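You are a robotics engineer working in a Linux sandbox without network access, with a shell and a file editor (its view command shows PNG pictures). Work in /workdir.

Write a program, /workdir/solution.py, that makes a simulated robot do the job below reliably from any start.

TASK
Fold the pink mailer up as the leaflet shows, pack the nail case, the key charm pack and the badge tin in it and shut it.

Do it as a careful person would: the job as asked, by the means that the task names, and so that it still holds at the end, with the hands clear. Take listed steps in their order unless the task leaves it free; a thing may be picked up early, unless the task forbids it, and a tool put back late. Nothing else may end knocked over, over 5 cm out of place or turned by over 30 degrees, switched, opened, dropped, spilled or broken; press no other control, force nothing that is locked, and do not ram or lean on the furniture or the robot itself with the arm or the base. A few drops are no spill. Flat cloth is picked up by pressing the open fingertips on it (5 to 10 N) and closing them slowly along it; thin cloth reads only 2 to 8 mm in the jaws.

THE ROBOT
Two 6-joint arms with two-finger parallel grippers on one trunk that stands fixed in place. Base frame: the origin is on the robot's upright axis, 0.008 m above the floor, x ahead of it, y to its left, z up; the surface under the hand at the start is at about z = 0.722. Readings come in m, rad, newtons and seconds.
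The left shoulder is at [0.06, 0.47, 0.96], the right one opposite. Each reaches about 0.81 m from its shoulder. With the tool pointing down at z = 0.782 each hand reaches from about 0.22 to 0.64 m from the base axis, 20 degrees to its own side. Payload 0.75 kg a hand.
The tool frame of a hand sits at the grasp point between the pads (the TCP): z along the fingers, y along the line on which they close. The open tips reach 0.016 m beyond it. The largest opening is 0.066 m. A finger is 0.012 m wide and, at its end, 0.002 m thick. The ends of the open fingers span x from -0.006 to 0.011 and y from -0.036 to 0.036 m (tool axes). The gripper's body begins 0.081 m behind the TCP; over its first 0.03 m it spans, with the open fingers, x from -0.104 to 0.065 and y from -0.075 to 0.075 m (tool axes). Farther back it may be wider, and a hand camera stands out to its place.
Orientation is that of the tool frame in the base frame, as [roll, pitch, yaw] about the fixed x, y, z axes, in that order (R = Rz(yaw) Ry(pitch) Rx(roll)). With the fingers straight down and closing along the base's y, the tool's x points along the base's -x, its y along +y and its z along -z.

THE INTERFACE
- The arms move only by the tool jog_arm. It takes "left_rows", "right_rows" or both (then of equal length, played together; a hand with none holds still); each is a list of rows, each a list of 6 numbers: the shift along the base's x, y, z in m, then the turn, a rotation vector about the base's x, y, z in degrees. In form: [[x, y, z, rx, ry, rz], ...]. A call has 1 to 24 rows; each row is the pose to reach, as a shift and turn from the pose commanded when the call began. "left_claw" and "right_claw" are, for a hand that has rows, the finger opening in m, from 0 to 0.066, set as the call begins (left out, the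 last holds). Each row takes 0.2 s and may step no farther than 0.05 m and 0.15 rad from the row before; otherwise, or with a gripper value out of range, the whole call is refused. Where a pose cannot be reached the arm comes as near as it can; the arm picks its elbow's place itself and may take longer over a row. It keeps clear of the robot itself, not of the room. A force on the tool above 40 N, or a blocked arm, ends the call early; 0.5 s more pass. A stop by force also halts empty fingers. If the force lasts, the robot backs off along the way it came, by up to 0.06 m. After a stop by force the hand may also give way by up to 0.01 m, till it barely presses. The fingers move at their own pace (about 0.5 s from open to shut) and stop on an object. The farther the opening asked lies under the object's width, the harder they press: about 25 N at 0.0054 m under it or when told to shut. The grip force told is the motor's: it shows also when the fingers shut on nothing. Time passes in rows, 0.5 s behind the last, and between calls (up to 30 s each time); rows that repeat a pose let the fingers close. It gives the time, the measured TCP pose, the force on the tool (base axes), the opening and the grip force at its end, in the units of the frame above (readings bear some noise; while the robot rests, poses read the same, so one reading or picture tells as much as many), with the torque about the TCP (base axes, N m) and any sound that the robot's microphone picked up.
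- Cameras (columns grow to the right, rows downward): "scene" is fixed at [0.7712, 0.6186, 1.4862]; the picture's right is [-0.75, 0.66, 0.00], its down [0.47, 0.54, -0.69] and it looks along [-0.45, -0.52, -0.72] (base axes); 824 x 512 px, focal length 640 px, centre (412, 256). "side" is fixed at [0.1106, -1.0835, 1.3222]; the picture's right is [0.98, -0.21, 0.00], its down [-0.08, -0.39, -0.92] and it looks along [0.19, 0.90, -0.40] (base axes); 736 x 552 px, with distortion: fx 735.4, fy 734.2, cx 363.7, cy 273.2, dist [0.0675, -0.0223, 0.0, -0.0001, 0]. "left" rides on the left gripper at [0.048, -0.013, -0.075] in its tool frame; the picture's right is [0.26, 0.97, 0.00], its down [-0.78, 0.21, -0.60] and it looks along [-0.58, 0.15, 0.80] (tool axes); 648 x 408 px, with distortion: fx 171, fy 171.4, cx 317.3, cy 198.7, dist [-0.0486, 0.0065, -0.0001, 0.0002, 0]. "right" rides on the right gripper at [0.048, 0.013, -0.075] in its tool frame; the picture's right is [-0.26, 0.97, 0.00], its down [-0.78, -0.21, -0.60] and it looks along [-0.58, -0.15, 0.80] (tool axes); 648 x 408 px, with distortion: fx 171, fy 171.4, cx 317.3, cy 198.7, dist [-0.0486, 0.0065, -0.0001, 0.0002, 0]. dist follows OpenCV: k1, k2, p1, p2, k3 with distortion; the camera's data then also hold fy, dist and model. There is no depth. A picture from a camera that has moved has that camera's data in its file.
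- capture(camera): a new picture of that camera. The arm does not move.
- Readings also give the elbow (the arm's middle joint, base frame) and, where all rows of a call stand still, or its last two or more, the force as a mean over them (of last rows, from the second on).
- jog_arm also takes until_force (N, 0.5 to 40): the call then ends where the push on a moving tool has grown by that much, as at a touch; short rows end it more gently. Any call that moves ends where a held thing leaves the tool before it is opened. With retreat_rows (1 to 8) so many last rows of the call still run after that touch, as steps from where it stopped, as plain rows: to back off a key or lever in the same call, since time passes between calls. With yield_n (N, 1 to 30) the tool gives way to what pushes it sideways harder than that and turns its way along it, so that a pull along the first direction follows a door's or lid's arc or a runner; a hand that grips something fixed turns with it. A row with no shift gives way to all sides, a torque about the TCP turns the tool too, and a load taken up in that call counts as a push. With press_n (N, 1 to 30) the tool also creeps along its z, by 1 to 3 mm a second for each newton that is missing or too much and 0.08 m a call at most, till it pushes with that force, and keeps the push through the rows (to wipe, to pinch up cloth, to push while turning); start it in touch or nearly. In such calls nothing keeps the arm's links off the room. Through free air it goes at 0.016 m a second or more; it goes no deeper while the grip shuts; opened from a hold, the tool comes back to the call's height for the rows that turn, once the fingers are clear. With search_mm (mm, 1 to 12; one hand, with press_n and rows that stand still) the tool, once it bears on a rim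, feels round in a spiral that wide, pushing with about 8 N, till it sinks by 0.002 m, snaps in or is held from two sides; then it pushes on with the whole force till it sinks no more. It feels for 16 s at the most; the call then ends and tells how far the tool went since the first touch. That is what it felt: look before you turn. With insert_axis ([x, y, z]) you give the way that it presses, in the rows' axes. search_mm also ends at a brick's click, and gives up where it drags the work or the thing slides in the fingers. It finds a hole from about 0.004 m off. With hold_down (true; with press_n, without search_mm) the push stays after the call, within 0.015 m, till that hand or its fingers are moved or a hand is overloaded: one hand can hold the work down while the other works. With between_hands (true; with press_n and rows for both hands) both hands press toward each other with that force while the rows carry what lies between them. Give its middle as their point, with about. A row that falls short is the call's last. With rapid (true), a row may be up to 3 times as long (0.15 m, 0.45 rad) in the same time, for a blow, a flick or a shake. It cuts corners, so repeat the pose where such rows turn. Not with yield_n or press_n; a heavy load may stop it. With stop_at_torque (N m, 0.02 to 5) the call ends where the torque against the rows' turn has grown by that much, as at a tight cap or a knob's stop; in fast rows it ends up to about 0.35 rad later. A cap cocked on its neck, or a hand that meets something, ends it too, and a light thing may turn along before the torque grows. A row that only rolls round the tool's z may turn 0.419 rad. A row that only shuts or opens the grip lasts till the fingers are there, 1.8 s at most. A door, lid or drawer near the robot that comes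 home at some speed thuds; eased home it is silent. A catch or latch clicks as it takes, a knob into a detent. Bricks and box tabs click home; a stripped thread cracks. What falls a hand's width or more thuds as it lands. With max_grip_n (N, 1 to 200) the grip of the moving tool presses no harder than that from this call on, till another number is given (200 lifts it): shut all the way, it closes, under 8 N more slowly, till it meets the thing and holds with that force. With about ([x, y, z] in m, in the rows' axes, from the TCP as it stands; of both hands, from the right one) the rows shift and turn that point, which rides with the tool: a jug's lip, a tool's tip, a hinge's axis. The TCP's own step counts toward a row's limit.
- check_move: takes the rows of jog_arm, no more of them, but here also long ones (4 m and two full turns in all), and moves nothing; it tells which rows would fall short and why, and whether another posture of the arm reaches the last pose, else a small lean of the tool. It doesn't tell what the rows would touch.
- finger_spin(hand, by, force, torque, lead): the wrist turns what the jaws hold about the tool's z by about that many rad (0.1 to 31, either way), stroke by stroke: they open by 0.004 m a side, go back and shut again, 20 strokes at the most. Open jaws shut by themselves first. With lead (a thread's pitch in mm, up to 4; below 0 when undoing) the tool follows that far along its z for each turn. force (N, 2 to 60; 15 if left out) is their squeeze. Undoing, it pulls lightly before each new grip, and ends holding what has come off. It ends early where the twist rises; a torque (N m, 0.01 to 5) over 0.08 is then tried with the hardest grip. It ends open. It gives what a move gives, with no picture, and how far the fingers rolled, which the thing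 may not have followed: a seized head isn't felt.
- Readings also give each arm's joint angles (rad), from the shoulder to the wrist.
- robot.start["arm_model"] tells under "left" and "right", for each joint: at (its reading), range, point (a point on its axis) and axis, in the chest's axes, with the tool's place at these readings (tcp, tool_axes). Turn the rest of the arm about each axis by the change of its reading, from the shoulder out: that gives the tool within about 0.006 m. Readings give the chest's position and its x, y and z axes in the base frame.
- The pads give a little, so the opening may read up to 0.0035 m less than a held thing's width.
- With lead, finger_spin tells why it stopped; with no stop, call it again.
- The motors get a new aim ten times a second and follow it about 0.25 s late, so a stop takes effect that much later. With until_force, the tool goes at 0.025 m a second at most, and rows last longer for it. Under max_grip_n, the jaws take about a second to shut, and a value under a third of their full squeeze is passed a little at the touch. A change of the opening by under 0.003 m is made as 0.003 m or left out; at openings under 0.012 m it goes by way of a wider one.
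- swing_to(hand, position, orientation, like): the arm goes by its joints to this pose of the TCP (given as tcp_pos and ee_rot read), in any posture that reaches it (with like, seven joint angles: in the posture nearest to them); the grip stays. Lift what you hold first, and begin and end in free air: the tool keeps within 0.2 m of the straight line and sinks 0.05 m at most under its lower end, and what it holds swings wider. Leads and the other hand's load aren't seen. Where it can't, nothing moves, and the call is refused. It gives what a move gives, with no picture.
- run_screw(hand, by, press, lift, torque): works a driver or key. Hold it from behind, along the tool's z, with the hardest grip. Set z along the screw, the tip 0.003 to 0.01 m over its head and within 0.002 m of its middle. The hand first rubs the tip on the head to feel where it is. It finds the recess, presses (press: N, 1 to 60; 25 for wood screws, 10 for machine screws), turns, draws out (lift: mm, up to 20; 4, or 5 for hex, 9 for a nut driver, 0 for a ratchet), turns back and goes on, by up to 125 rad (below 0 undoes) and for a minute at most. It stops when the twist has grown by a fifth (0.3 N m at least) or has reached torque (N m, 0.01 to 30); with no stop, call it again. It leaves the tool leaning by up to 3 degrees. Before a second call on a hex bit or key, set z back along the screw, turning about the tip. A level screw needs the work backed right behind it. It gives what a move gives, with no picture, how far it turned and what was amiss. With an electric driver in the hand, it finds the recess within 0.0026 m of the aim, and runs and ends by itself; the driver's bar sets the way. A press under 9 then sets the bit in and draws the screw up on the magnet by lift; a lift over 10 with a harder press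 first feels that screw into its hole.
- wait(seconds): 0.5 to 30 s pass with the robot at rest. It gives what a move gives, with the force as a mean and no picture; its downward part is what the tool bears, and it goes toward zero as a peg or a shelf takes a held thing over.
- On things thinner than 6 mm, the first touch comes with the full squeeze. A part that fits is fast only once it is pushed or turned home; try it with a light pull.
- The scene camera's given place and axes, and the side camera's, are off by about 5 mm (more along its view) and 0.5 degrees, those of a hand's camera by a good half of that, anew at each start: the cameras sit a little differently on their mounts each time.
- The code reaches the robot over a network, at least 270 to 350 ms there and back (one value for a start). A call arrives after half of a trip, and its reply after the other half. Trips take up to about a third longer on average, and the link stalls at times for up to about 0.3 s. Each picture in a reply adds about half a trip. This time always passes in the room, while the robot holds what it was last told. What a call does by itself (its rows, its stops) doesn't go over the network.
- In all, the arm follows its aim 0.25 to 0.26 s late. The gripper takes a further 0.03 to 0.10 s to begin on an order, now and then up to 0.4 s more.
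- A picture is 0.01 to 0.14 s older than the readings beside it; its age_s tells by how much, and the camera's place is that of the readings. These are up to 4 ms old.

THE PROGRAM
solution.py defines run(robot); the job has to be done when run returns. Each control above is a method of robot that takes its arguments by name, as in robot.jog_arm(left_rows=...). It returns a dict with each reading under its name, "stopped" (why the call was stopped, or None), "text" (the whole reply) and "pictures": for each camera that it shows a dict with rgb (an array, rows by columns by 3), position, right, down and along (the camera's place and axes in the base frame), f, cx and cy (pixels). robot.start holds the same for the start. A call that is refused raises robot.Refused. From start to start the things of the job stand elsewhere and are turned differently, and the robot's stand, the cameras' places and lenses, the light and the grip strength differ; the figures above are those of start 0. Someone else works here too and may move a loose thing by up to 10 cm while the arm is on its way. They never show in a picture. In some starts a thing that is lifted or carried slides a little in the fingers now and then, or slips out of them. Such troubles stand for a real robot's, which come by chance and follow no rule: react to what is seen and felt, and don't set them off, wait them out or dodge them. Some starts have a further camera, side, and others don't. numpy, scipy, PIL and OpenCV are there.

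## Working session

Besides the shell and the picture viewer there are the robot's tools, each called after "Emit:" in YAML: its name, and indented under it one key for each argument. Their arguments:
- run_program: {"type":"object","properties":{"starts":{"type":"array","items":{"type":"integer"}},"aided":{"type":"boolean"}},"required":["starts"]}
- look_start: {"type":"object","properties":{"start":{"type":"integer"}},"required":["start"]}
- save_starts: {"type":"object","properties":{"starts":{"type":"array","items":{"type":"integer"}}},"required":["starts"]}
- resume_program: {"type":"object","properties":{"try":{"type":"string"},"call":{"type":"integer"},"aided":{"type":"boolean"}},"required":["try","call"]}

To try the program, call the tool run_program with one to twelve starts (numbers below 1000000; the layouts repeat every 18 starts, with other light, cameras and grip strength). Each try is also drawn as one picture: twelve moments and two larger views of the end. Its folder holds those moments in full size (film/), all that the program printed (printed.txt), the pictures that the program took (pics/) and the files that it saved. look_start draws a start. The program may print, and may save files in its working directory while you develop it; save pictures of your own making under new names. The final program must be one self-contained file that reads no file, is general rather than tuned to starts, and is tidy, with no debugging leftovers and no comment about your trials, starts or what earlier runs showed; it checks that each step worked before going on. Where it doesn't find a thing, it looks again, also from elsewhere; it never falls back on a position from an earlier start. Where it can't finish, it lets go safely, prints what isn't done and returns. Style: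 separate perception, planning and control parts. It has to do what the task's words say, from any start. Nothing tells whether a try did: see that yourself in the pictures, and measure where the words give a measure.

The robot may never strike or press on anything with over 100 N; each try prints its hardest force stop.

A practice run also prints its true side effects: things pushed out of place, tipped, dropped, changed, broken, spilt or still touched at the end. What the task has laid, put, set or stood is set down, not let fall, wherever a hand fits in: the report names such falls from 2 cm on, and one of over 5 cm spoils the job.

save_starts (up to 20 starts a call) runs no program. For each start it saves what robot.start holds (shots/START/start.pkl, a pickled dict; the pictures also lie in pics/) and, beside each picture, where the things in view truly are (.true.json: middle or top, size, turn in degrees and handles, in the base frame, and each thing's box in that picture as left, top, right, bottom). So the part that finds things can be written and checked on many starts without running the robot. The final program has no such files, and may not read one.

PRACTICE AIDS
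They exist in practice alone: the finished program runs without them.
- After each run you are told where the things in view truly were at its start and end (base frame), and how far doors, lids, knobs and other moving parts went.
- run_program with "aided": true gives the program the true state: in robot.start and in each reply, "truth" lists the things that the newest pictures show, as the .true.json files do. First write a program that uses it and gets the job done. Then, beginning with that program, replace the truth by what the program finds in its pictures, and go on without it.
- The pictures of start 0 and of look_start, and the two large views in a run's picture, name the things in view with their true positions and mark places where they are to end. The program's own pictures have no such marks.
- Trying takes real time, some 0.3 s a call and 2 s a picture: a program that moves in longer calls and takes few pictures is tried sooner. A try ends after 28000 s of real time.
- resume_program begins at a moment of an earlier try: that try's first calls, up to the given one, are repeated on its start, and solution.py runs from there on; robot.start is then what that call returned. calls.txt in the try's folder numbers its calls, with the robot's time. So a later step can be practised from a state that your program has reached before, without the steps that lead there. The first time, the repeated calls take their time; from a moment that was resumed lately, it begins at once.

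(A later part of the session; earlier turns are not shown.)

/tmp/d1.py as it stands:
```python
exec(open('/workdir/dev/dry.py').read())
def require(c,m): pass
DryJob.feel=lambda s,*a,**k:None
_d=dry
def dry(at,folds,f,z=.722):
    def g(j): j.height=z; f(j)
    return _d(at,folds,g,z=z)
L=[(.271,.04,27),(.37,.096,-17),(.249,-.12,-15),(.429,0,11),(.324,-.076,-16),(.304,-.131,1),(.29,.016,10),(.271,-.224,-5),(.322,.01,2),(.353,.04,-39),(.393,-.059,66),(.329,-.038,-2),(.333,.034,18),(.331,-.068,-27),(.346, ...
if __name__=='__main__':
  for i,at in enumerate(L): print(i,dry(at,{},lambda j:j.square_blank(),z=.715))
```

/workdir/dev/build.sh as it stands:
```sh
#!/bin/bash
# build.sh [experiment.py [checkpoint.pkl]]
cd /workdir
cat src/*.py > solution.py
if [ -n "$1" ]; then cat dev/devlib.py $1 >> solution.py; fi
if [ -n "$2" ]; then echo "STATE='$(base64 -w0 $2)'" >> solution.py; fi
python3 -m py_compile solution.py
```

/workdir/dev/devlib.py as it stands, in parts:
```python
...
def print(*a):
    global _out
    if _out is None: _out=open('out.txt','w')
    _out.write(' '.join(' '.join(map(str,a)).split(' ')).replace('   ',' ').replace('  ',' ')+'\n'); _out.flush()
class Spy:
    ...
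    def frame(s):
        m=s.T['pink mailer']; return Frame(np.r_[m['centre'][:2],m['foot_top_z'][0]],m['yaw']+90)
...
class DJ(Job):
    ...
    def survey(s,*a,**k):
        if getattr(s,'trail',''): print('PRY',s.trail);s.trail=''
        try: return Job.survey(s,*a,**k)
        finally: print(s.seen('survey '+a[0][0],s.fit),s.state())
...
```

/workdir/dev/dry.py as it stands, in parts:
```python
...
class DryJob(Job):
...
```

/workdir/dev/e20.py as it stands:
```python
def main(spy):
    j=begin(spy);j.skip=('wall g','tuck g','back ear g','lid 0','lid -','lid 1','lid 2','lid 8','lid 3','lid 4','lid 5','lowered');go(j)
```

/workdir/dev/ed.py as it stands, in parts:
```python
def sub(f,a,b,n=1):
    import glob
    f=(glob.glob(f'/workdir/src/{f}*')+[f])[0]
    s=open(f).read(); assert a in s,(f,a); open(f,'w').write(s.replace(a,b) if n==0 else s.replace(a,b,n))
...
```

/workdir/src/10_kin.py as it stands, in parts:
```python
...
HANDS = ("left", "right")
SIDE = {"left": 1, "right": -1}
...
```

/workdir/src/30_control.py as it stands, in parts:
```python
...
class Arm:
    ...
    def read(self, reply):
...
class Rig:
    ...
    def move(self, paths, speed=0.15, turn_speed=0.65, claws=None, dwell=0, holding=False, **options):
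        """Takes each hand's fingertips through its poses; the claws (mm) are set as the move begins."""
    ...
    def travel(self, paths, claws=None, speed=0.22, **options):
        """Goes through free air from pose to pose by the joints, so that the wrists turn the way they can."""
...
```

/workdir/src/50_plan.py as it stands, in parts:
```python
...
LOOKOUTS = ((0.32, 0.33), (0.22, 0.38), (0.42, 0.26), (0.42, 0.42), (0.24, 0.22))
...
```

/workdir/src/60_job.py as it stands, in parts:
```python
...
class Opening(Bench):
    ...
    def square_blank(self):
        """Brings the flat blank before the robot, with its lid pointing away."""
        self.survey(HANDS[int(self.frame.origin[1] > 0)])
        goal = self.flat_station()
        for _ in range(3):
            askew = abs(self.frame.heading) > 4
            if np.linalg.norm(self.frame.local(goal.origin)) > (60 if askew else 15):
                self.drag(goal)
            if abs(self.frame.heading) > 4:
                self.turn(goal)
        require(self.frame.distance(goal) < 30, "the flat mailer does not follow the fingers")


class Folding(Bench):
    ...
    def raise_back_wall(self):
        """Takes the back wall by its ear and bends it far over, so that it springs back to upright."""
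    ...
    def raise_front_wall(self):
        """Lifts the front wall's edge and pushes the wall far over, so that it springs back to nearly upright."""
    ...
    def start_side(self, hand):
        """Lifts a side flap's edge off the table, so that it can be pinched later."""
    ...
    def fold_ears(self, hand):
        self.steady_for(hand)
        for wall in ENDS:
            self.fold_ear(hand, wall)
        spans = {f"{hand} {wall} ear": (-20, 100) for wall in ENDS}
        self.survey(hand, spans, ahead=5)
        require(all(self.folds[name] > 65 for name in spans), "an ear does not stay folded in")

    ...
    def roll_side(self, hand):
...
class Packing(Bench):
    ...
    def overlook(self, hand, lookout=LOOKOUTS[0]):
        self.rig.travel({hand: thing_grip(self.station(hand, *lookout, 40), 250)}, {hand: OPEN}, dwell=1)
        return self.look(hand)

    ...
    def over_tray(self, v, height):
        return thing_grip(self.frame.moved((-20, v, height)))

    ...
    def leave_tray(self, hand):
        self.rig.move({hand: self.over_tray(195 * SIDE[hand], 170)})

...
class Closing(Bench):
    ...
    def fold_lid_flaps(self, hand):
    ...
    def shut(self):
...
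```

```bash
cd /workdir && python3 - <<'E'
exec(open('dev/ed.py').read())
sub('60','self.survey(HANDS[int(self.frame.origin[1] > 0)])','self.survey(HANDS[int(self.frame.origin[1] < 0)])')
E
cat > /tmp/d2.py <<'E'
__name__='x'
exec(open('/tmp/d1.py').read())
for i in (2,7,17,3): print(i,dry(L[i],{},lambda j:j.square_blank(),z=.715))
for z in (.712,.742):
  print('z',z)
  for x in (.325,.34,.35): print('back',x,dry((x,.01,0),{},lambda j:j.raise_back_wall(),z))
  for w,e in((20,20),(35,15),(50,10),(70,-5)): print('backretry',w,dry((.33 if w<60 else .41,.01,0),{'back':w,'left back ear':e},lambda j:j.raise_back_wall(),z), dry((.41,0,0),{'back':w,'left back ear':e},lambda j:j.raise_back_wall(),z))
  f={'back':83}
  print('front',dry((.41,0,0),f,lambda j:j.raise_front_wall(),z)); f['front']=78
  print('frontretry',dry((.41,0,0),{'back':83,'front':45},lambda j:j.raise_front_wall(),z))
  for h in HANDS: print('side',dry((.41,0,0),f,lambda j:j.start_side(h),z))
  f.update({'left inner':17,'right inner':17})
  for h in HANDS: print('ears',dry((.41,0,0),f,lambda j:j.fold_ears(h),z))
  for h in HANDS: print('roll',dry((.41,0,0),f,lambda j:j.roll_side(h),z))
  print('roll2',dry((.395,0,0),{**f,'right outer':90},lambda j:j.roll_side('left'),z))
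  print('lockretry',dry((.395,0,0),{**f,'right outer':90,'left outer':45,'left top':62,'left inner':54},lambda j:j.roll_side('left'),z))
  f.update({'left outer':90,'right outer':90})
  def g(j,h): j.packed={'a':1};j.fold_lid_flaps(h)
  for h in HANDS: print('flaps',dry((.395,0,3),f,lambda j:g(j,h),z))
  print('shut',dry((.395,0,0),{**f,'tuck':54},lambda j:j.shut(),z))
  for h in HANDS:
    for lk in LOOKOUTS:
      DryJob.look=lambda s,c:None
      r=dry((.395,0,0),f,lambda j:j.overlook(h,lk),z)
      if 'bad' in r: print('overlook',h,lk,r)
    def g(j): j.rig.travel({h:j.over_tray(195*SIDE[h],170)});j.rig.move({h:j.over_tray(0,105)});j.leave_tray(h);j.rig.travel({h:j.over_tray(215*SIDE[h],28)});j.rig.move({h:[j.over_tray(160*SIDE[h],76),j.over_tray(-28*SIDE[h],76)]})
    print('tray',dry((.395,0.005,3),f,g,z))
E
python3 /tmp/d2.py | cut -c1-260
```

```text
2 t55 l: sh<39 el>108 q4<79 wr 24..72 q6<120 r: sh<51 el>76 q4<75 wr 24..73 q6<115
7 t58 l: sh<38 el>110 q4<76 wr 25..73 q6<118 r: sh<50 el>78 q4<72 wr 25..81 q6<129
17 t62 l: sh<47 el>91 q4<96 wr 21..74 q6<134 r: sh<47 el>89 q4<81 wr 20..72 q6<114
3 t51 l: sh<40 el>95 q4<73 wr 26..73 q6<116 r: sh<51 el>77 q4<71 wr 25..73 q6<111
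z 0.712
back 0.325 t106 l: sh<65 el>53 q4<130 wr 25..91 q6<162 r: sh<46 el>90 q4<60 wr 22..73 q6<112
back 0.34 t105 l: sh<67 el>49 q4<130 wr 25..92 q6<164 r: sh<46 el>90 q4<57 wr 23..72 q6<112
back 0.35 t119 l: sh<61 el>61 q4<131 wr 25..79 q6<166 r: sh<46 el>90 q4<57 wr 24..72 q6<112
backretry 20 t77 l: sh<55 el>89 q4<127 wr 25..73 q6<147 r: sh<46 el>90 q4<59 wr 22..73 q6<112 t74 l: sh<57 el>69 q4<132 wr 25..73 q6<156 r: sh<46 el>90 q4<57 wr 31..73 q6<112
backretry 35 t75 l: sh<55 el>89 q4<110 wr 25..73 q6<114 r: sh<46 el>90 q4<59 wr 22..73 q6<112 t72 l: sh<55 el>82 q4<118 wr 25..73 q6<125 r: sh<46 el>90 q4<57 wr 31..73 q6<112
backretry 50 t75 l: sh<55 el>89 q4<100 wr 25..73 q6<90 r: sh<46 el>90 q4<59 wr 22..73 q6<112 t71 l: sh<55 el>89 q4<105 wr 25..73 q6<95 r: sh<46 el>90 q4<57 wr 31..73 q6<112
backretry 70 t55 l: sh<55 el>89 q4<101 wr 25..73 q6<90 r: sh<40 el>106 q4<57 wr 32..73 q6<110 t54 l: sh<55 el>88 q4<101 wr 25..73 q6<90 r: sh<39 el>107 q4<57 wr 32..73 q6<112
front t58 l: sh<59 el>62 q4<51 wr 34..73 q6<55 r: sh<62 el>53 q4<75 wr 37..87 q6<124
frontretry t37 l: sh<59 el>62 q4<51 wr 34..73 q6<55 r: sh<46 el>94 q4<75 wr 37..73 q6<124
side t30 l: sh<60 el>63 q4<25 wr 39..93 q6<144
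side t30 r: sh<60 el>63 q4<25 wr 39..93 q6<144
ears t56 l: sh<60 el>68 q4<115 wr 28..73 q6<161 r: sh<38 el>94 q4<26 wr 18..73 q6<138
ears t56 l: sh<38 el>94 q4<26 wr 18..73 q6<138 r: sh<60 el>68 q4<115 wr 28..73 q6<161
roll the side wall's tabs did not take bad 0 last [([-39,   7,  99,  -5,  67,  56]), ([-39,   7,  99,  -6,  67,  49])] ['<lambda>:14', 'roll_side:1723']
roll the side wall's tabs did not take bad 0 last [([ 39,   7,  99,   5,  67, -56]), ([ 39,   7,  99,   6,  67, -49])] ['<lambda>:14', 'roll_side:1723']
roll2 the side wall's tabs did not take bad 0 last [([-39,   7,  99,  -5,  67,  56]), ([-39,   7,  99,  -6,  67,  49])] ['<lambda>:15', 'roll_side:1723']
lockretry the side wall's tabs did not take bad 0 last [([-39,   7,  99,  -5,  67,  56]), ([-39,   7,  99,  -6,  67,  49])] ['<lambda>:16', 'roll_side:1723']
flaps t62 l: sh<60 el>62 q4<150 wr 44..91 q6<142 r: sh<38 el>95 q4<38 wr 35..73 q6<121
flaps t62 l: sh<38 el>98 q4<37 wr 37..73 q6<111 r: sh<60 el>62 q4<150 wr 44..91 q6<142
shut t54 l: sh<37 el>65 q4<65 wr 20..75 q6<121
tray t16 l: sh<53 el>55 q4<26 wr 26..73 q6<121
tray t16 r: sh<53 el>55 q4<22 wr 26..73 q6<130
z 0.742
back 0.325 t105 l: sh<62 el>55 q4<130 wr 25..93 q6<165 r: sh<42 el>91 q4<53 wr 24..72 q6<106
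back 0.34 t105 l: sh<64 el>51 q4<131 wr 25..94 q6<167 r: sh<42 el>91 q4<52 wr 26..72 q6<106
back 0.35 t104 l: sh<65 el>47 q4<131 wr 25..95 q6<168 r: sh<42 el>91 q4<52 wr 27..72 q6<106
backretry 20 t76 l: sh<50 el>90 q4<129 wr 25..75 q6<151 r: sh<42 el>91 q4<52 wr 24..72 q6<106 t74 l: sh<53 el>70 q4<134 wr 25..75 q6<159 r: sh<42 el>91 q4<52 wr 34..73 q6<106
backretry 35 t73 l: sh<50 el>90 q4<113 wr 25..75 q6<120 r: sh<42 el>91 q4<52 wr 24..72 q6<106 t71 l: sh<50 el>84 q4<120 wr 25..75 q6<129 r: sh<42 el>91 q4<52 wr 34..73 q6<106
backretry 50 t73 l: sh<50 el>90 q4<102 wr 25..75 q6<90 r: sh<42 el>91 q4<52 wr 24..72 q6<106 t71 l: sh<50 el>90 q4<108 wr 25..75 q6<100 r: sh<42 el>91 q4<52 wr 34..73 q6<106
backretry 70 t55 l: sh<50 el>91 q4<103 wr 25..75 q6<90 r: sh<35 el>102 q4<52 wr 34..73 q6<104 t54 l: sh<51 el>90 q4<102 wr 25..75 q6<90 r: sh<34 el>103 q4<52 wr 34..73 q6<106
front t59 l: sh<56 el>63 q4<49 wr 38..75 q6<54 r: sh<59 el>54 q4<71 wr 38..90 q6<119
frontretry t37 l: sh<56 el>63 q4<49 wr 39..75 q6<54 r: sh<42 el>90 q4<71 wr 38..75 q6<119
side t30 l: sh<56 el>64 q4<25 wr 43..96 q6<144
side t30 r: sh<56 el>64 q4<25 wr 43..96 q6<144
ears t56 l: sh<56 el>70 q4<110 wr 30..75 q6<155 r: sh<34 el>90 q4<23 wr 22..75 q6<138
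ears t56 l: sh<34 el>90 q4<23 wr 22..75 q6<138 r: sh<56 el>70 q4<110 wr 30..75 q6<155
roll the side wall's tabs did not take bad 0 last [([-39,   6,  95,  -5,  73,  54]), ([-39,   6,  95,  -6,  73,  49])] ['<lambda>:14', 'roll_side:1723']
roll the side wall's tabs did not take bad 0 last [([ 39,   6,  95,   5,  73, -54]), ([ 39,   6,  95,   6,  73, -49])] ['<lambda>:14', 'roll_side:1723']
roll2 the side wall's tabs did not take bad 0 last [([-39,   6,  95,  -5,  73,  54]), ([-39,   6,  95,  -6,  73,  49])] ['<lambda>:15', 'roll_side:1723']
lockretry the side wall's tabs did not take bad 0 last [([-39,   6,  95,  -5,  73,  54]), ([-39,   6,  95,  -6,  73,  49])] ['<lambda>:16', 'roll_side:1723']
flaps t62 l: sh<56 el>63 q4<149 wr 42..92 q6<138 r: sh<34 el>90 q4<34 wr 38..75 q6<124
flaps t62 l: sh<34 el>95 q4<35 wr 40..73 q6<114 r: sh<56 el>63 q4<149 wr 42..92 q6<138
shut t53 l: sh<33 el>60 q4<55 wr 23..81 q6<124
tray t16 l: sh<50 el>53 q4<22 wr 31..73 q6<122
tray t16 r: sh<51 el>53 q4<19 wr 31..73 q6<131
```

```bash
cd /workdir && dev/build.sh dev/e20.py && cp /tmp/d1.py /tmp/d2.py dev/
```

```text
(no output)
```

Emit:
run_program:
  starts: [0,3,25,28,31,32]
  aided: true

```text
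start 0: the program ran to its end; ended at 1293 s after 614 calls; force stops 0; side effects: none; picture: runs/044_start0/film.png
truly, at the start (base frame, m): pink mailer middle [0.271, 0.04, 0.724], turned -63.0 degrees; nail case middle [0.503, -0.114, 0.731], turned -155.0 degrees; pink mailer inside top [0.275, 0.042, 0.725], turned -63.0 degrees; key charm pack middle [0.49, -0.238, 0.731], turned 40.0 degrees; badge tin middle [0.25, 0.39, 0.731], turned -46.0 degrees; pink mailer right wall top middle [0.346, -0.107, 0.724], turned to 0.0 degrees (shut 90.0, open 0.0); pink mailer right outer wall middle [0.33, -0.076, 0.724], turned to -0.0 degrees (shut 90.0, open 0.0); pink mailer right inner wall middle [0.362, -0.138, 0.724], turned to 0.0 degrees (shut 90.0, open 0.0); pink mailer right front ear middle [0.247, -0.109, 0.724], turned to -0.0 degrees (shut 90.0, open 0.0); pink mailer right back ear middle [0.406, -0.028, 0.724], turned to 0.0 degrees (shut 90.0, open 0.0); pink mailer left lid wing middle [0.381, 0.22, 0.724], turned to 0.0 degrees (shut 90.0, open 0.0); pink mailer lid middle [0.431, 0.121, 0.724], turned to -0.0 degrees (shut 90.0, open 0.0); pink mailer left back ear middle [0.295, 0.188, 0.724], turned to 0.0 degrees (shut 90.0, open 0.0); pink mailer back wall middle [0.352, 0.081, 0.724], turned to -0.0 degrees (shut 90.0, open 0.0); pink mailer front wall middle [0.191, -0.001, 0.724], turned to 0.0 degrees (shut 90.0, open 0.0); pink mailer right lid wing middle [0.482, 0.023, 0.724], turned to 0.0 degrees (shut 90.0, open 0.0)
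truly, at the end (base frame, m): pink mailer middle [0.392, 0.061, 0.724], turned -89.0 degrees; nail case middle [0.4, -0.001, 0.734], turned 3.0 degrees; pink mailer inside top [0.396, 0.061, 0.725], turned -89.0 degrees; key charm pack middle [0.391, 0.116, 0.734], turned 92.0 degrees; badge tin middle [0.394, 0.059, 0.734], turned -165.0 degrees; pink mailer left wall top middle [0.39, 0.156, 0.787], turned to 80.3 degrees (shut 90.0, open 0.0); pink mailer left outer wall middle [0.389, 0.159, 0.755], turned to 89.6 degrees (shut 90.0, open 0.0); pink mailer left lid wing middle [0.39, 0.146, 0.761], turned to 93.2 degrees (shut 90.0, open 0.0); pink mailer left inner wall middle [0.39, 0.152, 0.757], turned to 99.0 degrees (shut 90.0, open 0.0); pink mailer left front ear middle [0.356, 0.155, 0.754], turned to 89.5 degrees (shut 90.0, open 0.0); pink mailer left back ear middle [0.422, 0.157, 0.753], turned to 89.5 degrees (shut 90.0, open 0.0); pink mailer right wall top middle [0.394, -0.034, 0.787], turned to 82.0 degrees (shut 90.0, open 0.0); pink mailer lid middle [0.392, 0.061, 0.784], turned to 91.1 degrees (shut 90.0, open 0.0); pink mailer right outer wall middle [0.394, -0.038, 0.755], turned to 89.6 degrees (shut 90.0, open 0.0); pink mailer right front ear middle [0.361, -0.035, 0.754], turned to 89.5 degrees (shut 90.0, open 0.0); pink mailer right lid wing middle [0.395, -0.027, 0.761], turned to 89.1 degrees (shut 90.0, open 0.0)
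truly, parts that move: pink mailer right wall top turns from 90 (shut) to 0 (open) degrees: 0 at the start, -3.4 to 92.2 on the way, 82 at the end; pink mailer right outer wall turns from 90 (shut) to 0 (open) degrees: -0 at the start, -3.2 to 90.5 on the way, 89.6 at the end; pink mailer right inner wall turns from 90 (shut) to 0 (open) degrees: 0 at the start, 0 to 107.6 on the way, 97.3 at the end; pink mailer right front ear turns from 90 (shut) to 0 (open) degrees: -0 at the start, -14.6 to 170.6 on the way, 89.5 at the end; pink mailer right back ear turns from 90 (shut) to 0 (open) degrees: 0 at the start, -27.2 to 162.5 on the way, 89.5 at the end; pink mailer left lid wing turns from 90 (shut) to 0 (open) degrees: 0 at the start, 0 to 163.1 on the way, 93.2 at the end; pink mailer lid turns from 90 (shut) to 0 (open) degrees: -0 at the start, -2.4 to 91.1 on the way, 91.1 at the end; pink mailer left back ear turns from 90 (shut) to 0 (open) degrees: 0 at the start, -32.3 to 165.7 on the way, 89.5 at the end

start 3: the program ran to its end; ended at 1374 s after 688 calls; force stops 0; side effects: none; picture: runs/044_start3/film.png
truly, at the start (base frame, m): pink mailer middle [0.429, 0.0, 0.732], turned -79.0 degrees; nail case middle [0.432, -0.332, 0.739], turned -39.0 degrees; pink mailer inside top [0.433, 0.0, 0.734], turned -79.0 degrees; key charm pack middle [0.616, -0.343, 0.74], turned -143.0 degrees; badge tin middle [0.4, 0.413, 0.74], turned -73.0 degrees; pink mailer left outer wall middle [0.404, 0.127, 0.732], turned to -0.0 degrees (shut 90.0, open 0.0); pink mailer left wall top middle [0.397, 0.161, 0.732], turned to 0.0 degrees (shut 90.0, open 0.0); pink mailer left front ear middle [0.318, 0.101, 0.732], turned to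 -0.0 degrees (shut 90.0, open 0.0); pink mailer left back ear middle [0.493, 0.136, 0.732], turned to 0.0 degrees (shut 90.0, open 0.0); pink mailer left inner wall middle [0.39, 0.195, 0.732], turned to 0.0 degrees (shut 90.0, open 0.0); pink mailer front wall middle [0.341, -0.018, 0.732], turned to 0.0 degrees (shut 90.0, open 0.0); pink mailer back wall middle [0.518, 0.017, 0.732], turned to -0.0 degrees (shut 90.0, open 0.0); pink mailer left lid wing middle [0.584, 0.143, 0.732], turned to 0.0 degrees (shut 90.0, open 0.0); pink mailer lid middle [0.605, 0.035, 0.732], turned to -0.0 degrees (shut 90.0, open 0.0); pink mailer right front ear middle [0.365, -0.137, 0.732], turned to -0.0 degrees (shut 90.0, open 0.0); pink mailer right outer wall middle [0.455, -0.128, 0.732], turned to -0.0 degrees (shut 90.0, open 0.0)
truly, at the end (base frame, m): pink mailer middle [0.381, 0.064, 0.732], turned -89.0 degrees; nail case middle [0.383, 0.009, 0.742], turned 0.0 degrees; pink mailer inside top [0.385, 0.064, 0.734], turned -89.0 degrees; key charm pack middle [0.376, 0.126, 0.743], turned -90.0 degrees; badge tin middle [0.385, 0.066, 0.743], turned -117.0 degrees; pink mailer left wall top middle [0.379, 0.16, 0.796], turned to 81.7 degrees (shut 90.0, open 0.0); pink mailer left lid wing middle [0.376, 0.15, 0.783], turned to 92.6 degrees (shut 90.0, open 0.0); pink mailer left outer wall middle [0.379, 0.163, 0.764], turned to 89.6 degrees (shut 90.0, open 0.0); pink mailer left front ear middle [0.346, 0.159, 0.763], turned to 89.5 degrees (shut 90.0, open 0.0); pink mailer left inner wall middle [0.379, 0.156, 0.765], turned to 97.6 degrees (shut 90.0, open 0.0); pink mailer left back ear middle [0.411, 0.16, 0.762], turned to 89.5 degrees (shut 90.0, open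 0.0); pink mailer right wall top middle [0.383, -0.031, 0.796], turned to 82.4 degrees (shut 90.0, open 0.0); pink mailer lid middle [0.383, 0.064, 0.806], turned to 78.5 degrees (shut 90.0, open 0.0); pink mailer right lid wing middle [0.38, -0.023, 0.783], turned to 88.8 degrees (shut 90.0, open 0.0); pink mailer tuck flap middle [0.326, 0.063, 0.788], turned to 98.8 degrees (shut 90.0, open 0.0); pink mailer right outer wall middle [0.383, -0.034, 0.764], turned to 89.6 degrees (shut 90.0, open 0.0)
truly, parts that move: pink mailer left outer wall turns from 90 (shut) to 0 (open) degrees: -0 at the start, -0 to 90.4 on the way, 89.6 at the end; pink mailer left wall top turns from 90 (shut) to 0 (open) degrees: 0 at the start, -3 to 99.4 on the way, 81.7 at the end; pink mailer left front ear turns from 90 (shut) to 0 (open) degrees: -0 at the start, -13.5 to 169.2 on the way, 89.5 at the end; pink mailer left back ear turns from 90 (shut) to 0 (open) degrees: 0 at the start, -31.4 to 169.8 on the way, 89.5 at the end; pink mailer left inner wall turns from 90 (shut) to 0 (open) degrees: 0 at the start, 0 to 107.4 on the way, 97.6 at the end; pink mailer front wall turns from 90 (shut) to 0 (open) degrees: 0 at the start, 0 to 143.4 on the way, 89.1 at the end; pink mailer back wall turns from 90 (shut) to 0 (open) degrees: -0 at the start, -0 to 91.2 on the way, 90.9 at the end; pink mailer left lid wing turns from 90 (shut) to 0 (open) degrees: 0 at the start, 0 to 169.3 on the way, 92.6 at the end

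start 25: the program ran to its end; ended at 1231 s after 571 calls; force stops 0; side effects: none; picture: runs/044_start25/film.png
truly, at the start (base frame, m): pink mailer middle [0.271, -0.224, 0.737], turned -95.0 degrees; nail case middle [0.564, -0.458, 0.744], turned -72.0 degrees; pink mailer inside top [0.275, -0.224, 0.738], turned -95.0 degrees; key charm pack middle [0.394, -0.465, 0.744], turned -107.0 degrees; badge tin middle [0.39, 0.253, 0.744], turned -84.0 degrees; pink mailer left inner wall middle [0.288, -0.026, 0.737], turned to 0.0 degrees (shut 90.0, open 0.0); pink mailer left wall top middle [0.285, -0.06, 0.737], turned to 0.0 degrees (shut 90.0, open 0.0); pink mailer left outer wall middle [0.282, -0.094, 0.737], turned to -0.0 degrees (shut 90.0, open 0.0); pink mailer left front ear middle [0.193, -0.096, 0.737], turned to -0.0 degrees (shut 90.0, open 0.0); pink mailer left back ear middle [0.371, -0.111, 0.737], turned to 0.0 degrees (shut 90.0, open 0.0); pink mailer left lid wing middle [0.46, -0.129, 0.737], turned to 0.0 degrees (shut 90.0, open 0.0); pink mailer front wall middle [0.181, -0.216, 0.737], turned to 0.0 degrees (shut 90.0, open 0.0); pink mailer back wall middle [0.362, -0.232, 0.737], turned to -0.0 degrees (shut 90.0, open 0.0); pink mailer right outer wall middle [0.26, -0.353, 0.737], turned to -0.0 degrees (shut 90.0, open 0.0); pink mailer right wall top middle [0.257, -0.388, 0.737], turned to 0.0 degrees (shut 90.0, open 0.0); pink mailer right back ear middle [0.35, -0.352, 0.737], turned to 0.0 degrees (shut 90.0, open 0.0)
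truly, at the end (base frame, m): pink mailer middle [0.376, 0.064, 0.737], turned -88.0 degrees; nail case middle [0.375, 0.008, 0.747], turned 1.0 degrees; pink mailer inside top [0.38, 0.064, 0.738], turned -88.0 degrees; key charm pack middle [0.373, 0.126, 0.747], turned 91.0 degrees; badge tin middle [0.379, 0.066, 0.747], turned -98.0 degrees; pink mailer left wall top middle [0.373, 0.16, 0.801], turned to 79.0 degrees (shut 90.0, open 0.0); pink mailer left lid wing middle [0.374, 0.152, 0.774], turned to 89.1 degrees (shut 90.0, open 0.0); pink mailer left outer wall middle [0.373, 0.163, 0.769], turned to 89.7 degrees (shut 90.0, open 0.0); pink mailer left inner wall middle [0.374, 0.156, 0.77], turned to 100.3 degrees (shut 90.0, open 0.0); pink mailer left front ear middle [0.34, 0.159, 0.767], turned to 89.5 degrees (shut 90.0, open 0.0); pink mailer left back ear middle [0.406, 0.16, 0.766], turned to 89.5 degrees (shut 90.0, open 0.0); pink mailer right wall top middle [0.379, -0.031, 0.8], turned to 81.3 degrees (shut 90.0, open 0.0); pink mailer lid middle [0.376, 0.064, 0.797], turned to 91.1 degrees (shut 90.0, open 0.0); pink mailer right outer wall middle [0.379, -0.034, 0.769], turned to 89.6 degrees (shut 90.0, open 0.0); pink mailer right lid wing middle [0.379, -0.023, 0.774], turned to 89.1 degrees (shut 90.0, open 0.0); pink mailer right inner wall middle [0.379, -0.027, 0.77], turned to 98.0 degrees (shut 90.0, open 0.0)
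truly, parts that move: pink mailer left inner wall turns from 90 (shut) to 0 (open) degrees: 0 at the start, 0 to 113.4 on the way, 100.3 at the end; pink mailer left wall top turns from 90 (shut) to 0 (open) degrees: 0 at the start, -3.8 to 94.5 on the way, 79 at the end; pink mailer left outer wall turns from 90 (shut) to 0 (open) degrees: -0 at the start, -0 to 90.4 on the way, 89.7 at the end; pink mailer left front ear turns from 90 (shut) to 0 (open) degrees: -0 at the start, -14 to 169.2 on the way, 89.5 at the end; pink mailer left back ear turns from 90 (shut) to 0 (open) degrees: 0 at the start, -34.5 to 165 on the way, 89.5 at the end; pink mailer left lid wing turns from 90 (shut) to 0 (open) degrees: 0 at the start, 0 to 162.2 on the way, 89.1 at the end; pink mailer front wall turns from 90 (shut) to 0 (open) degrees: 0 at the start, 0 to 143.6 on the way, 89.2 at the end; pink mailer back wall turns from 90 (shut) to 0 (open) degrees: -0 at the start, -0 to 91.2 on the way, 91.2 at the end

start 28: the program ran to its end; ended at 704 s after 343 calls; force stops 0; side effects: none; picture: runs/044_start28/film.png
truly, at the start (base frame, m): pink mailer middle [0.393, -0.059, 0.74], turned -24.0 degrees; nail case middle [0.477, -0.506, 0.747], turned 122.0 degrees; pink mailer inside top [0.394, -0.055, 0.741], turned -24.0 degrees; key charm pack middle [0.422, -0.281, 0.747], turned 130.0 degrees; badge tin middle [0.318, 0.264, 0.747], turned 129.0 degrees; pink mailer left back ear middle [0.318, 0.072, 0.74], turned to 0.0 degrees (shut 90.0, open 0.0); pink mailer front wall middle [0.356, -0.141, 0.74], turned to 0.0 degrees (shut 90.0, open 0.0); pink mailer back wall middle [0.429, 0.024, 0.74], turned to -0.0 degrees (shut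 90.0, open 0.0); pink mailer right front ear middle [0.468, -0.189, 0.74], turned to -0.0 degrees (shut 90.0, open 0.0); pink mailer left outer wall middle [0.274, -0.006, 0.74], turned to -0.0 degrees (shut 90.0, open 0.0); pink mailer left wall top middle [0.242, 0.008, 0.74], turned to -0.0 degrees (shut 90.0, open 0.0); pink mailer left lid wing middle [0.364, 0.151, 0.74], turned to 0.0 degrees (shut 90.0, open 0.0); pink mailer lid middle [0.465, 0.106, 0.74], turned to -0.0 degrees (shut 90.0, open 0.0); pink mailer left inner wall middle [0.211, 0.022, 0.74], turned to -0.0 degrees (shut 90.0, open 0.0); pink mailer left front ear middle [0.246, -0.091, 0.74], turned to -0.0 degrees (shut 90.0, open 0.0); pink mailer right outer wall middle [0.512, -0.111, 0.74], turned to -0.0 degrees (shut 90.0, open 0.0)
truly, at the end (base frame, m): pink mailer middle [0.372, -0.08, 0.74], turned -103.0 degrees; nail case middle [0.477, -0.506, 0.747], turned 122.0 degrees; pink mailer inside top [0.376, -0.081, 0.741], turned -103.0 degrees; key charm pack middle [0.435, -0.335, 0.747], turned 130.0 degrees; badge tin middle [0.317, 0.353, 0.747], turned 174.0 degrees; pink mailer right lid wing middle [0.426, -0.206, 0.859], turned to 0.0 degrees (shut 90.0, open 0.0); pink mailer left lid wing middle [0.477, 0.009, 0.859], turned to 0.1 degrees (shut 90.0, open 0.0); pink mailer right inner wall middle [0.326, -0.273, 0.74], turned to 0.2 degrees (shut 90.0, open 0.0); pink mailer tuck flap middle [0.467, -0.102, 0.942], turned to 0.0 degrees (shut 90.0, open 0.0); pink mailer right back ear middle [0.413, -0.213, 0.768], turned to -12.8 degrees (shut 90.0, open 0.0); pink mailer right wall top middle [0.334, -0.24, 0.74], turned to 0.4 degrees (shut 90.0, open 0.0);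 pink mailer right outer wall middle [0.342, -0.206, 0.74], turned to 0.0 degrees (shut 90.0, open 0.0); pink mailer right front ear middle [0.259, -0.177, 0.749], turned to 0.4 degrees (shut 90.0, open 0.0); pink mailer lid middle [0.452, -0.098, 0.858], turned to -0.1 degrees (shut 90.0, open 0.0); pink mailer left inner wall middle [0.418, 0.114, 0.74], turned to 0.0 degrees (shut 90.0, open 0.0); pink mailer left wall top middle [0.41, 0.081, 0.74], turned to 0.0 degrees (shut 90.0, open 0.0)
truly, parts that move: pink mailer left back ear turns from 90 (shut) to 0 (open) degrees: 0 at the start, -30.9 to 44.1 on the way, -4.4 at the end; pink mailer front wall turns from 90 (shut) to 0 (open) degrees: 0 at the start, 0 to 42.5 on the way, 17.2 at the end; pink mailer back wall turns from 90 (shut) to 0 (open) degrees: -0 at the start, -0 to 107.5 on the way, 79.1 at the end; pink mailer right front ear turns from 90 (shut) to 0 (open) degrees: -0 at the start, -0 to 0.4 on the way, 0.4 at the end; pink mailer left outer wall turns from 90 (shut) to 0 (open) degrees: -0 at the start, -0 to 1 on the way, 0 at the end; pink mailer left wall top turns from 90 (shut) to 0 (open) degrees: -0 at the start, -0 to -0 on the way, 0 at the end; pink mailer left lid wing turns from 90 (shut) to 0 (open) degrees: 0 at the start, 0 to 0.1 on the way, 0.1 at the end; pink mailer lid turns from 90 (shut) to 0 (open) degrees: -0 at the start, -0.1 to -0 on the way, -0.1 at the end

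start 31: the program ran to its end; ended at 1508 s after 739 calls; force stops 0; side effects: none; picture: runs/044_start31/film.png
truly, at the start (base frame, m): pink mailer middle [0.331, -0.068, 0.733], turned -117.0 degrees; nail case middle [0.297, -0.449, 0.74], turned 121.0 degrees; pink mailer inside top [0.334, -0.07, 0.734], turned -117.0 degrees; key charm pack middle [0.423, -0.359, 0.74], turned 98.0 degrees; badge tin middle [0.342, 0.228, 0.74], turned 27.0 degrees; pink mailer right lid wing middle [0.441, -0.248, 0.733], turned to 0.0 degrees (shut 90.0, open 0.0); pink mailer front wall middle [0.251, -0.027, 0.733], turned to 0.0 degrees (shut 90.0, open 0.0); pink mailer left front ear middle [0.307, 0.081, 0.733], turned to -0.0 degrees (shut 90.0, open 0.0); pink mailer left outer wall middle [0.39, 0.048, 0.733], turned to -0.0 degrees (shut 90.0, open 0.0); pink mailer right back ear middle [0.355, -0.216, 0.733], turned to 0.0 degrees (shut 90.0, open 0.0); pink mailer left wall top middle [0.406, 0.079, 0.733], turned to 0.0 degrees (shut 90.0, open 0.0); pink mailer left inner wall middle [0.422, 0.109, 0.733], turned to 0.0 degrees (shut 90.0, open 0.0); pink mailer right inner wall middle [0.24, -0.245, 0.733], turned to 0.0 degrees (shut 90.0, open 0.0); pink mailer left back ear middle [0.466, -0.001, 0.733], turned to 0.0 degrees (shut 90.0, open 0.0); pink mailer back wall middle [0.412, -0.109, 0.733], turned to -0.0 degrees (shut 90.0, open 0.0); pink mailer right front ear middle [0.196, -0.135, 0.733], turned to -0.0 degrees (shut 90.0, open 0.0)
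truly, at the end (base frame, m): pink mailer middle [0.391, 0.06, 0.733], turned -83.0 degrees; nail case middle [0.387, -0.004, 0.743], turned -168.0 degrees; pink mailer inside top [0.395, 0.061, 0.734], turned -83.0 degrees; key charm pack middle [0.37, 0.111, 0.743], turned -77.0 degrees; badge tin middle [0.383, 0.053, 0.744], turned 8.0 degrees; pink mailer left lid wing middle [0.376, 0.147, 0.809], turned to 88.2 degrees (shut 90.0, open 0.0); pink mailer right lid wing middle [0.399, -0.027, 0.809], turned to 88.2 degrees (shut 90.0, open 0.0); pink mailer left wall top middle [0.379, 0.154, 0.796], turned to 83.0 degrees (shut 90.0, open 0.0); pink mailer right wall top middle [0.403, -0.034, 0.796], turned to 82.8 degrees (shut 90.0, open 0.0); pink mailer tuck flap middle [0.326, 0.052, 0.852], turned to 48.2 degrees (shut 90.0, open 0.0); pink mailer left outer wall middle [0.378, 0.158, 0.765], turned to 89.6 degrees (shut 90.0, open 0.0); pink mailer left front ear middle [0.347, 0.15, 0.763], turned to 89.5 degrees (shut 90.0, open 0.0); pink mailer left inner wall middle [0.379, 0.151, 0.766], turned to 96.3 degrees (shut 90.0, open 0.0); pink mailer right outer wall middle [0.404, -0.038, 0.765], turned to 89.6 degrees (shut 90.0, open 0.0); pink mailer right front ear middle [0.371, -0.038, 0.763], turned to 89.5 degrees (shut 90.0, open 0.0); pink mailer right inner wall middle [0.403, -0.031, 0.766], turned to 96.5 degrees (shut 90.0, open 0.0)
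truly, parts that move: pink mailer right lid wing turns from 90 (shut) to 0 (open) degrees: 0 at the start, 0 to 169.2 on the way, 88.2 at the end; pink mailer front wall turns from 90 (shut) to 0 (open) degrees: 0 at the start, 0 to 143.4 on the way, 91 at the end; pink mailer left front ear turns from 90 (shut) to 0 (open) degrees: -0 at the start, -13.7 to 171.4 on the way, 89.5 at the end; pink mailer left outer wall turns from 90 (shut) to 0 (open) degrees: -0 at the start, -0 to 90.4 on the way, 89.6 at the end; pink mailer right back ear turns from 90 (shut) to 0 (open) degrees: 0 at the start, -27.8 to 165.7 on the way, 89.5 at the end; pink mailer left wall top turns from 90 (shut) to 0 (open) degrees: 0 at the start, -3.3 to 99.4 on the way, 83 at the end; pink mailer left inner wall turns from 90 (shut) to 0 (open) degrees: 0 at the start, 0 to 106 on the way, 96.3 at the end; pink mailer right inner wall turns from 90 (shut) to 0 (open) degrees: 0 at the start, 0 to 110.1 on the way, 96.5 at the end

start 32: the program ran to its end; ended at 1327 s after 638 calls; force stops 0; side effects: none; picture: runs/044_start32/film.png
truly, at the start (base frame, m): pink mailer middle [0.346, -0.045, 0.738], turned -13.0 degrees; nail case middle [0.399, -0.251, 0.745], turned -29.0 degrees; pink mailer inside top [0.347, -0.041, 0.739], turned -13.0 degrees; key charm pack middle [0.304, -0.315, 0.745], turned -142.0 degrees; badge tin middle [0.372, 0.321, 0.745], turned -134.0 degrees; pink mailer lid middle [0.386, 0.13, 0.738], turned to -0.0 degrees (shut 90.0, open 0.0); pink mailer back wall middle [0.366, 0.043, 0.738], turned to -0.0 degrees (shut 90.0, open 0.0); pink mailer left lid wing middle [0.278, 0.155, 0.738], turned to 0.0 degrees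 (shut 90.0, open 0.0); pink mailer right front ear middle [0.444, -0.159, 0.738], turned to -0.0 degrees (shut 90.0, open 0.0); pink mailer left back ear middle [0.247, 0.069, 0.738], turned to 0.0 degrees (shut 90.0, open 0.0); pink mailer tuck flap middle [0.405, 0.213, 0.738], turned to -0.0 degrees (shut 90.0, open 0.0); pink mailer right lid wing middle [0.494, 0.106, 0.738], turned to 0.0 degrees (shut 90.0, open 0.0); pink mailer right back ear middle [0.484, 0.015, 0.738], turned to 0.0 degrees (shut 90.0, open 0.0); pink mailer left outer wall middle [0.219, -0.016, 0.738], turned to -0.0 degrees (shut 90.0, open 0.0); pink mailer left wall top middle [0.185, -0.008, 0.738], turned to -0.0 degrees (shut 90.0, open 0.0); pink mailer front wall middle [0.325, -0.133, 0.738], turned to 0.0 degrees (shut 90.0, open 0.0)
truly, at the end (base frame, m): pink mailer middle [0.381, 0.061, 0.738], turned -88.0 degrees; nail case middle [0.386, -0.003, 0.748], turned 4.0 degrees; pink mailer inside top [0.385, 0.061, 0.739], turned -88.0 degrees; key charm pack middle [0.386, 0.12, 0.748], turned -88.0 degrees; badge tin middle [0.386, 0.062, 0.748], turned -178.0 degrees; pink mailer left wall top middle [0.378, 0.156, 0.801], turned to 83.4 degrees (shut 90.0, open 0.0); pink mailer left lid wing middle [0.375, 0.148, 0.788], turned to 89.9 degrees (shut 90.0, open 0.0); pink mailer left outer wall middle [0.378, 0.159, 0.77], turned to 89.6 degrees (shut 90.0, open 0.0); pink mailer left inner wall middle [0.378, 0.152, 0.771], turned to 95.9 degrees (shut 90.0, open 0.0); pink mailer left front ear middle [0.345, 0.155, 0.768], turned to 89.5 degrees (shut 90.0, open 0.0); pink mailer left back ear middle [0.41, 0.157, 0.767], turned to 89.5 degrees (shut 90.0, open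 0.0); pink mailer right wall top middle [0.384, -0.034, 0.801], turned to 80.9 degrees (shut 90.0, open 0.0); pink mailer lid middle [0.382, 0.061, 0.81], turned to 79.2 degrees (shut 90.0, open 0.0); pink mailer right lid wing middle [0.38, -0.026, 0.788], turned to 90.7 degrees (shut 90.0, open 0.0); pink mailer right outer wall middle [0.384, -0.037, 0.77], turned to 89.6 degrees (shut 90.0, open 0.0); pink mailer right front ear middle [0.351, -0.035, 0.768], turned to 89.5 degrees (shut 90.0, open 0.0)
truly, parts that move: pink mailer lid turns from 90 (shut) to 0 (open) degrees: -0 at the start, -2 to 79.5 on the way, 79.2 at the end; pink mailer back wall turns from 90 (shut) to 0 (open) degrees: -0 at the start, -0 to 91.2 on the way, 91.1 at the end; pink mailer left lid wing turns from 90 (shut) to 0 (open) degrees: 0 at the start, 0 to 171.4 on the way, 89.9 at the end; pink mailer right front ear turns from 90 (shut) to 0 (open) degrees: -0 at the start, -14.1 to 170.2 on the way, 89.5 at the end; pink mailer left back ear turns from 90 (shut) to 0 (open) degrees: 0 at the start, -32.7 to 163.8 on the way, 89.5 at the end; pink mailer tuck flap turns from 90 (shut) to 0 (open) degrees: -0 at the start, -0 to 125.3 on the way, 98.8 at the end; pink mailer right lid wing turns from 90 (shut) to 0 (open) degrees: 0 at the start, 0 to 164.3 on the way, 90.7 at the end; pink mailer right back ear turns from 90 (shut) to 0 (open) degrees: 0 at the start, -27.8 to 166.3 on the way, 89.5 at the end
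```

```bash
cd /workdir && dev/s
```

```text
== runs/044_start0: STEP 18 shut the lid t1293 (392,61,1) llw=93 l=91 rlw=89 tf=88 call 614
ITEMS nail [ 8 -61 12] 2; key [ 1 55 12] 0; badg [ 3 -2 12] 14;
== runs/044_start25: STEP 18 shut the lid t1230 (376,64,2) llw=89 l=91 rlw=89 tf=88 call 571
ITEMS nail [ -3 -56 12] 0; key [-1 61 12] -1; badg [ 3 2 12] -10;
== runs/044_start28: STEP 5 raise the back wall t553 (396,2,-5) call 255
Could not raise the front wall: the left hand cannot reach its work.
LETGO 273 raise_front_wall approach travel (397,2,-5) fw=10
Could not raise the front wall: the left hand cannot reach its work.
LETGO 301 raise_front_wall approach travel (393,-21,-7) fw=17
Could not raise the front wall: the left hand cannot reach its work.
LETGO 317 raise_front_wall approach travel (391,-41,-8) 
Could not raise the front wall: the left hand cannot reach its work.
LETGO 333 raise_front_wall approach travel (375,-59,-12) 
EXC gave up raise the front wall (372,-80,-13) bw=79 fw=17 lbe=-4 rbe=-13
== runs/044_start3: STEP 18 shut the lid t1374 (381,64,1) llw=93 l=78 rlw=89 tf=99 call 688
Could not lay it square: the flat mailer does not follow the fingers.
LETGO 95 square_blank require (362,9,11) 
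Could not lay it square: the flat mailer does not follow the fingers.
LETGO 158 square_blank require (360,11,12) 
ITEMS nail [ 1 -55 11] -2; key [-2 62 12] -1; badg [ 4 2 12] -28;
== runs/044_start31: STEP 17 bend the lid's right flaps t1286 (400,-7,1) llw=86 l=2 rlw=87 tf=50 call 605
Could not bend the lid's right flaps: the lid's flaps do not stay bent.
LETGO 568 fold_lid_flaps require (395,-10,-1) 
Could not shut the lid: the lid does not stay shut.
LETGO 643 shut require (409,52,-3) 
Could not shut the lid: the lid does not stay shut.
LETGO 675 shut require (403,55,1) 
Could not shut the lid: the lid does not stay shut.
LETGO 703 shut require (397,58,4) 
Could not shut the lid: the lid does not stay shut.
LETGO 731 shut require (391,60,7) 
EXC gave up shut the lid (391,60,7) bw=91 fw=91 lbe=90 lfe=90 liw=96 llw=88 low=90 lwt=83 l=74 rbe=90 rfe=90 riw=96 rlw=88 row=90 rwt=83 tf=48
ITEMS nail [ -1 -59 12] -1; key [ 2 56 12] -1; badg [ 5 -2 13] -2;
== runs/044_start32: STEP 18 shut the lid t1326 (381,61,2) llw=90 l=79 rlw=91 tf=99 call 638
ITEMS nail [ 5 -63 12] 2; key [ 8 59 12] 0; badg [ 6 1 12] 0;
```

```bash
cd /workdir && for s in 0 25 3 32; do echo == $s; sed -n '/^STEP 17/,$p' runs/044_start$s/out.txt | cut -c1-170 | tail -n +2; done; echo == 31; sed -n '/^STEP 16/,/^LETGO 643/p' runs/044_start31/out.txt | cut -c1-170
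```

```text
== 0
582 survey l [411.0, 0.83] d[-7.5 2.4 1.3] -0.4 (402,-6,0) 
584 survey l [408.0, 0.86] d[-8.4 2.4 1.3] -0.6 (402,-6,0) 
594 survey l [417.0, 0.81] d[-8.9 2.5 1.3] -0.3 lbe:83/90 (393,57,0) 
603 lid 62 t1275 (399,57,0) l=64 tf=110 | l w47 q3 F[ 1 -3 7] e[-1 -3 4]
605 lid 69 t1278 (399,58,0) fw=88 l=72 tf=107 | l w52 q0 F[ 2 -4 10] e[ 2 -2 5]
614 survey l [425.0, 0.92] d[-9.3 4.1 1.3] 0.5 lbe:83/90 (392,61,1) l=91 tf=88
STEP 18 shut the lid t1293 (392,61,1) bw=91 fw=89 lbe=90 lfe=90 liw=99 llw=93 low=90 lwt=80 l=91 rbe=90 rfe=90 riw=97 rlw=89 row=90 rwt=82 tf=88 call 614
== 25
539 survey l [381.0, 0.85] d[ 4.3 -0.8 0.2] -1.2 (392,-3,1) 
541 survey l [377.0, 0.82] d[ 4.2 -1. 0.2] -1.2 (392,-3,1) 
551 survey l [393.0, 0.86] d[ 5.1 -0.9 0.2] -0.5 lbe:83/90 (377,62,0) 
560 lid 62 t1212 (378,62,1) llw=88 l=62 tf=118 | l w49 q3 F[ 0 -2 8] e[-1 -2 3]
562 lid 69 t1214 (381,63,1) l=68 tf=111 | l w53 q3 F[ 1 -3 9] e[ 1 -1 4]
571 survey l [443.0, 0.93] d[3.7 1.1 0.2] -1.4 lbe:83/90 (376,64,2) l=91 tf=88
STEP 18 shut the lid t1230 (376,64,2) bw=91 fw=89 lbe=90 lfe=90 liw=100 llw=89 low=90 lwt=79 l=91 rbe=90 rfe=90 riw=98 rlw=89 row=90 rwt=81 tf=88 call 571
== 3
653 survey l [380.0, 0.87] d[ 0.4 -0.9 -1.3] -0.9 (395,-3,1) 
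655 survey l [388.0, 0.84] d[-0.4 -0.9 -1.3] -1.0 (395,-3,1) 
665 survey l [388.0, 0.87] d[-0.8 -1.2 -1.3] -0.3 lbe:83/90 (385,61,0) 
NOTE 671 ['stopped in row 4 (left hand): the held thing left the tool']
NOTE 673 ['stopped in row 3 (left hand): the held thing left the tool']
676 lid 62 t1357 (385,60,0) l=63 tf=119 | l w48 q3 F[ 0 -4 9] e[-1 -3 2]
678 lid 69 t1358 (388,61,0) l=68 tf=112 | l w53 q0 F[ 0 0 16] e[ 2 -2 4]
688 survey l [413.0, 0.94] d[-3.1 2.4 -1.3] -0.4 lbe:83/90 (381,64,1) l=78 tf=99
STEP 18 shut the lid t1374 (381,64,1) bw=91 fw=89 lbe=90 lfe=90 liw=98 llw=93 low=90 lwt=82 l=78 rbe=90 rfe=90 riw=97 rlw=89 row=90 rwt=82 tf=99 call 688
== 32
606 survey l [372.0, 0.85] d[-3.4 0.7 1.3] 0.1 (397,-5,0) 
608 survey l [369.0, 0.86] d[-4.4 0.6 1.3] -0.1 (397,-5,0) 
618 survey l [368.0, 0.89] d[-2.3 0.4 1.3] -0.1 (385,58,0) 
627 lid 62 t1309 (385,57,1) l=60 tf=123 | l w47 q3 F[ 0 -2 9] e[ 1 -4 4]
629 lid 69 t1311 (386,59,1) l=68 tf=117 | l w52 q3 F[ 2 -2 7] e[ 1 -2 3]
638 survey l [369.0, 0.95] d[-4.1 2.8 1.3] -0.8 (381,61,2) l=79 tf=99
STEP 18 shut the lid t1326 (381,61,2) bw=91 fw=90 lbe=90 lfe=90 liw=96 llw=90 low=90 lwt=83 l=79 rbe=90 rfe=90 riw=98 rlw=91 row=90 rwt=81 tf=99 call 638
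== 31
STEP 16 bend the lid's left flaps t1157 (394,1,-1) bw=90 fw=90 lbe=90 lfe=90 liw=98 llw=86 low=90 lwt=81 rbe=90 rfe=90 riw=98 row=90 rwt=83 tf=53 call 545
550 survey r [392.0, 0.86] d[-1.1 3.9 1.1] 1.4 (394,1,-1) 
552 survey l [399.0, 0.86] d[-1.4 5.3 1.1] 1.1 (394,1,-1) 
559 survey r [324.0, 0.88] d[-1.6 4.3 1.1] 1.3 (396,-10,-1) 
568 survey r [314.0, 0.84] d[-1.2 3.9 1.1] 1.0 rw:72/87 t:36/53 (395,-10,-1) rlw=87
Could not bend the lid's right flaps: the lid's flaps do not stay bent.
LETGO 568 fold_lid_flaps require (395,-10,-1) 
580 survey l [340.0, 0.86] d[-1.6 4.6 1.1] 0.4 rw:73/87 t:36/53 lbe:83/90 (388,-5,0) 
587 survey r [313.0, 0.86] d[-1.2 3.5 1.1] 1.4 lbe:83/90 rw:76/87 t:36/53 (395,-10,-1) 
605 survey r [353.0, 0.85] d[-0.2 4.8 1.1] 1.5 lbe:83/90 (400,-7,1) l=2 tf=50
STEP 17 bend the lid's right flaps t1286 (400,-7,1) bw=91 fw=89 lbe=90 lfe=90 liw=98 llw=86 low=90 lwt=83 l=2 rbe=90 rfe=90 riw=97 rlw=87 row=90 rwt=83 tf=50 call 605
610 survey l [370.0, 0.89] d[-1.5 6.3 1.1] 0.7 (399,-8,1) 
612 survey l [377.0, 0.84] d[-1.3 6. 1.1] 0.8 (399,-8,1) 
622 survey l [411.0, 0.85] d[-3.2 6. 1.1] 0.2 lbe:83/90 (384,54,-1) 
625 lid 6 t1327 (384,54,-1) l=1 tf=65 | l w50 q0 F[ 0 -1 7] e[-1 -1 4]
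632 lid 62 t1338 (416,49,-5) llw=89 l=71 rlw=89 | l w48 q0 F[ 1 -2 7] e[ 1 -2 3]
634 lid 69 t1340 (416,49,-5) l=75 tf=62 | l w53 q0 F[ 1 -2 6] e[ 1 -1 3]
643 survey l [318.0, 0.95] d[-0.8 6.7 1.1] 1.1 (409,52,-3) l=54 tf=44
Could not shut the lid: the lid does not stay shut.
LETGO 643 shut require (409,52,-3) 
```

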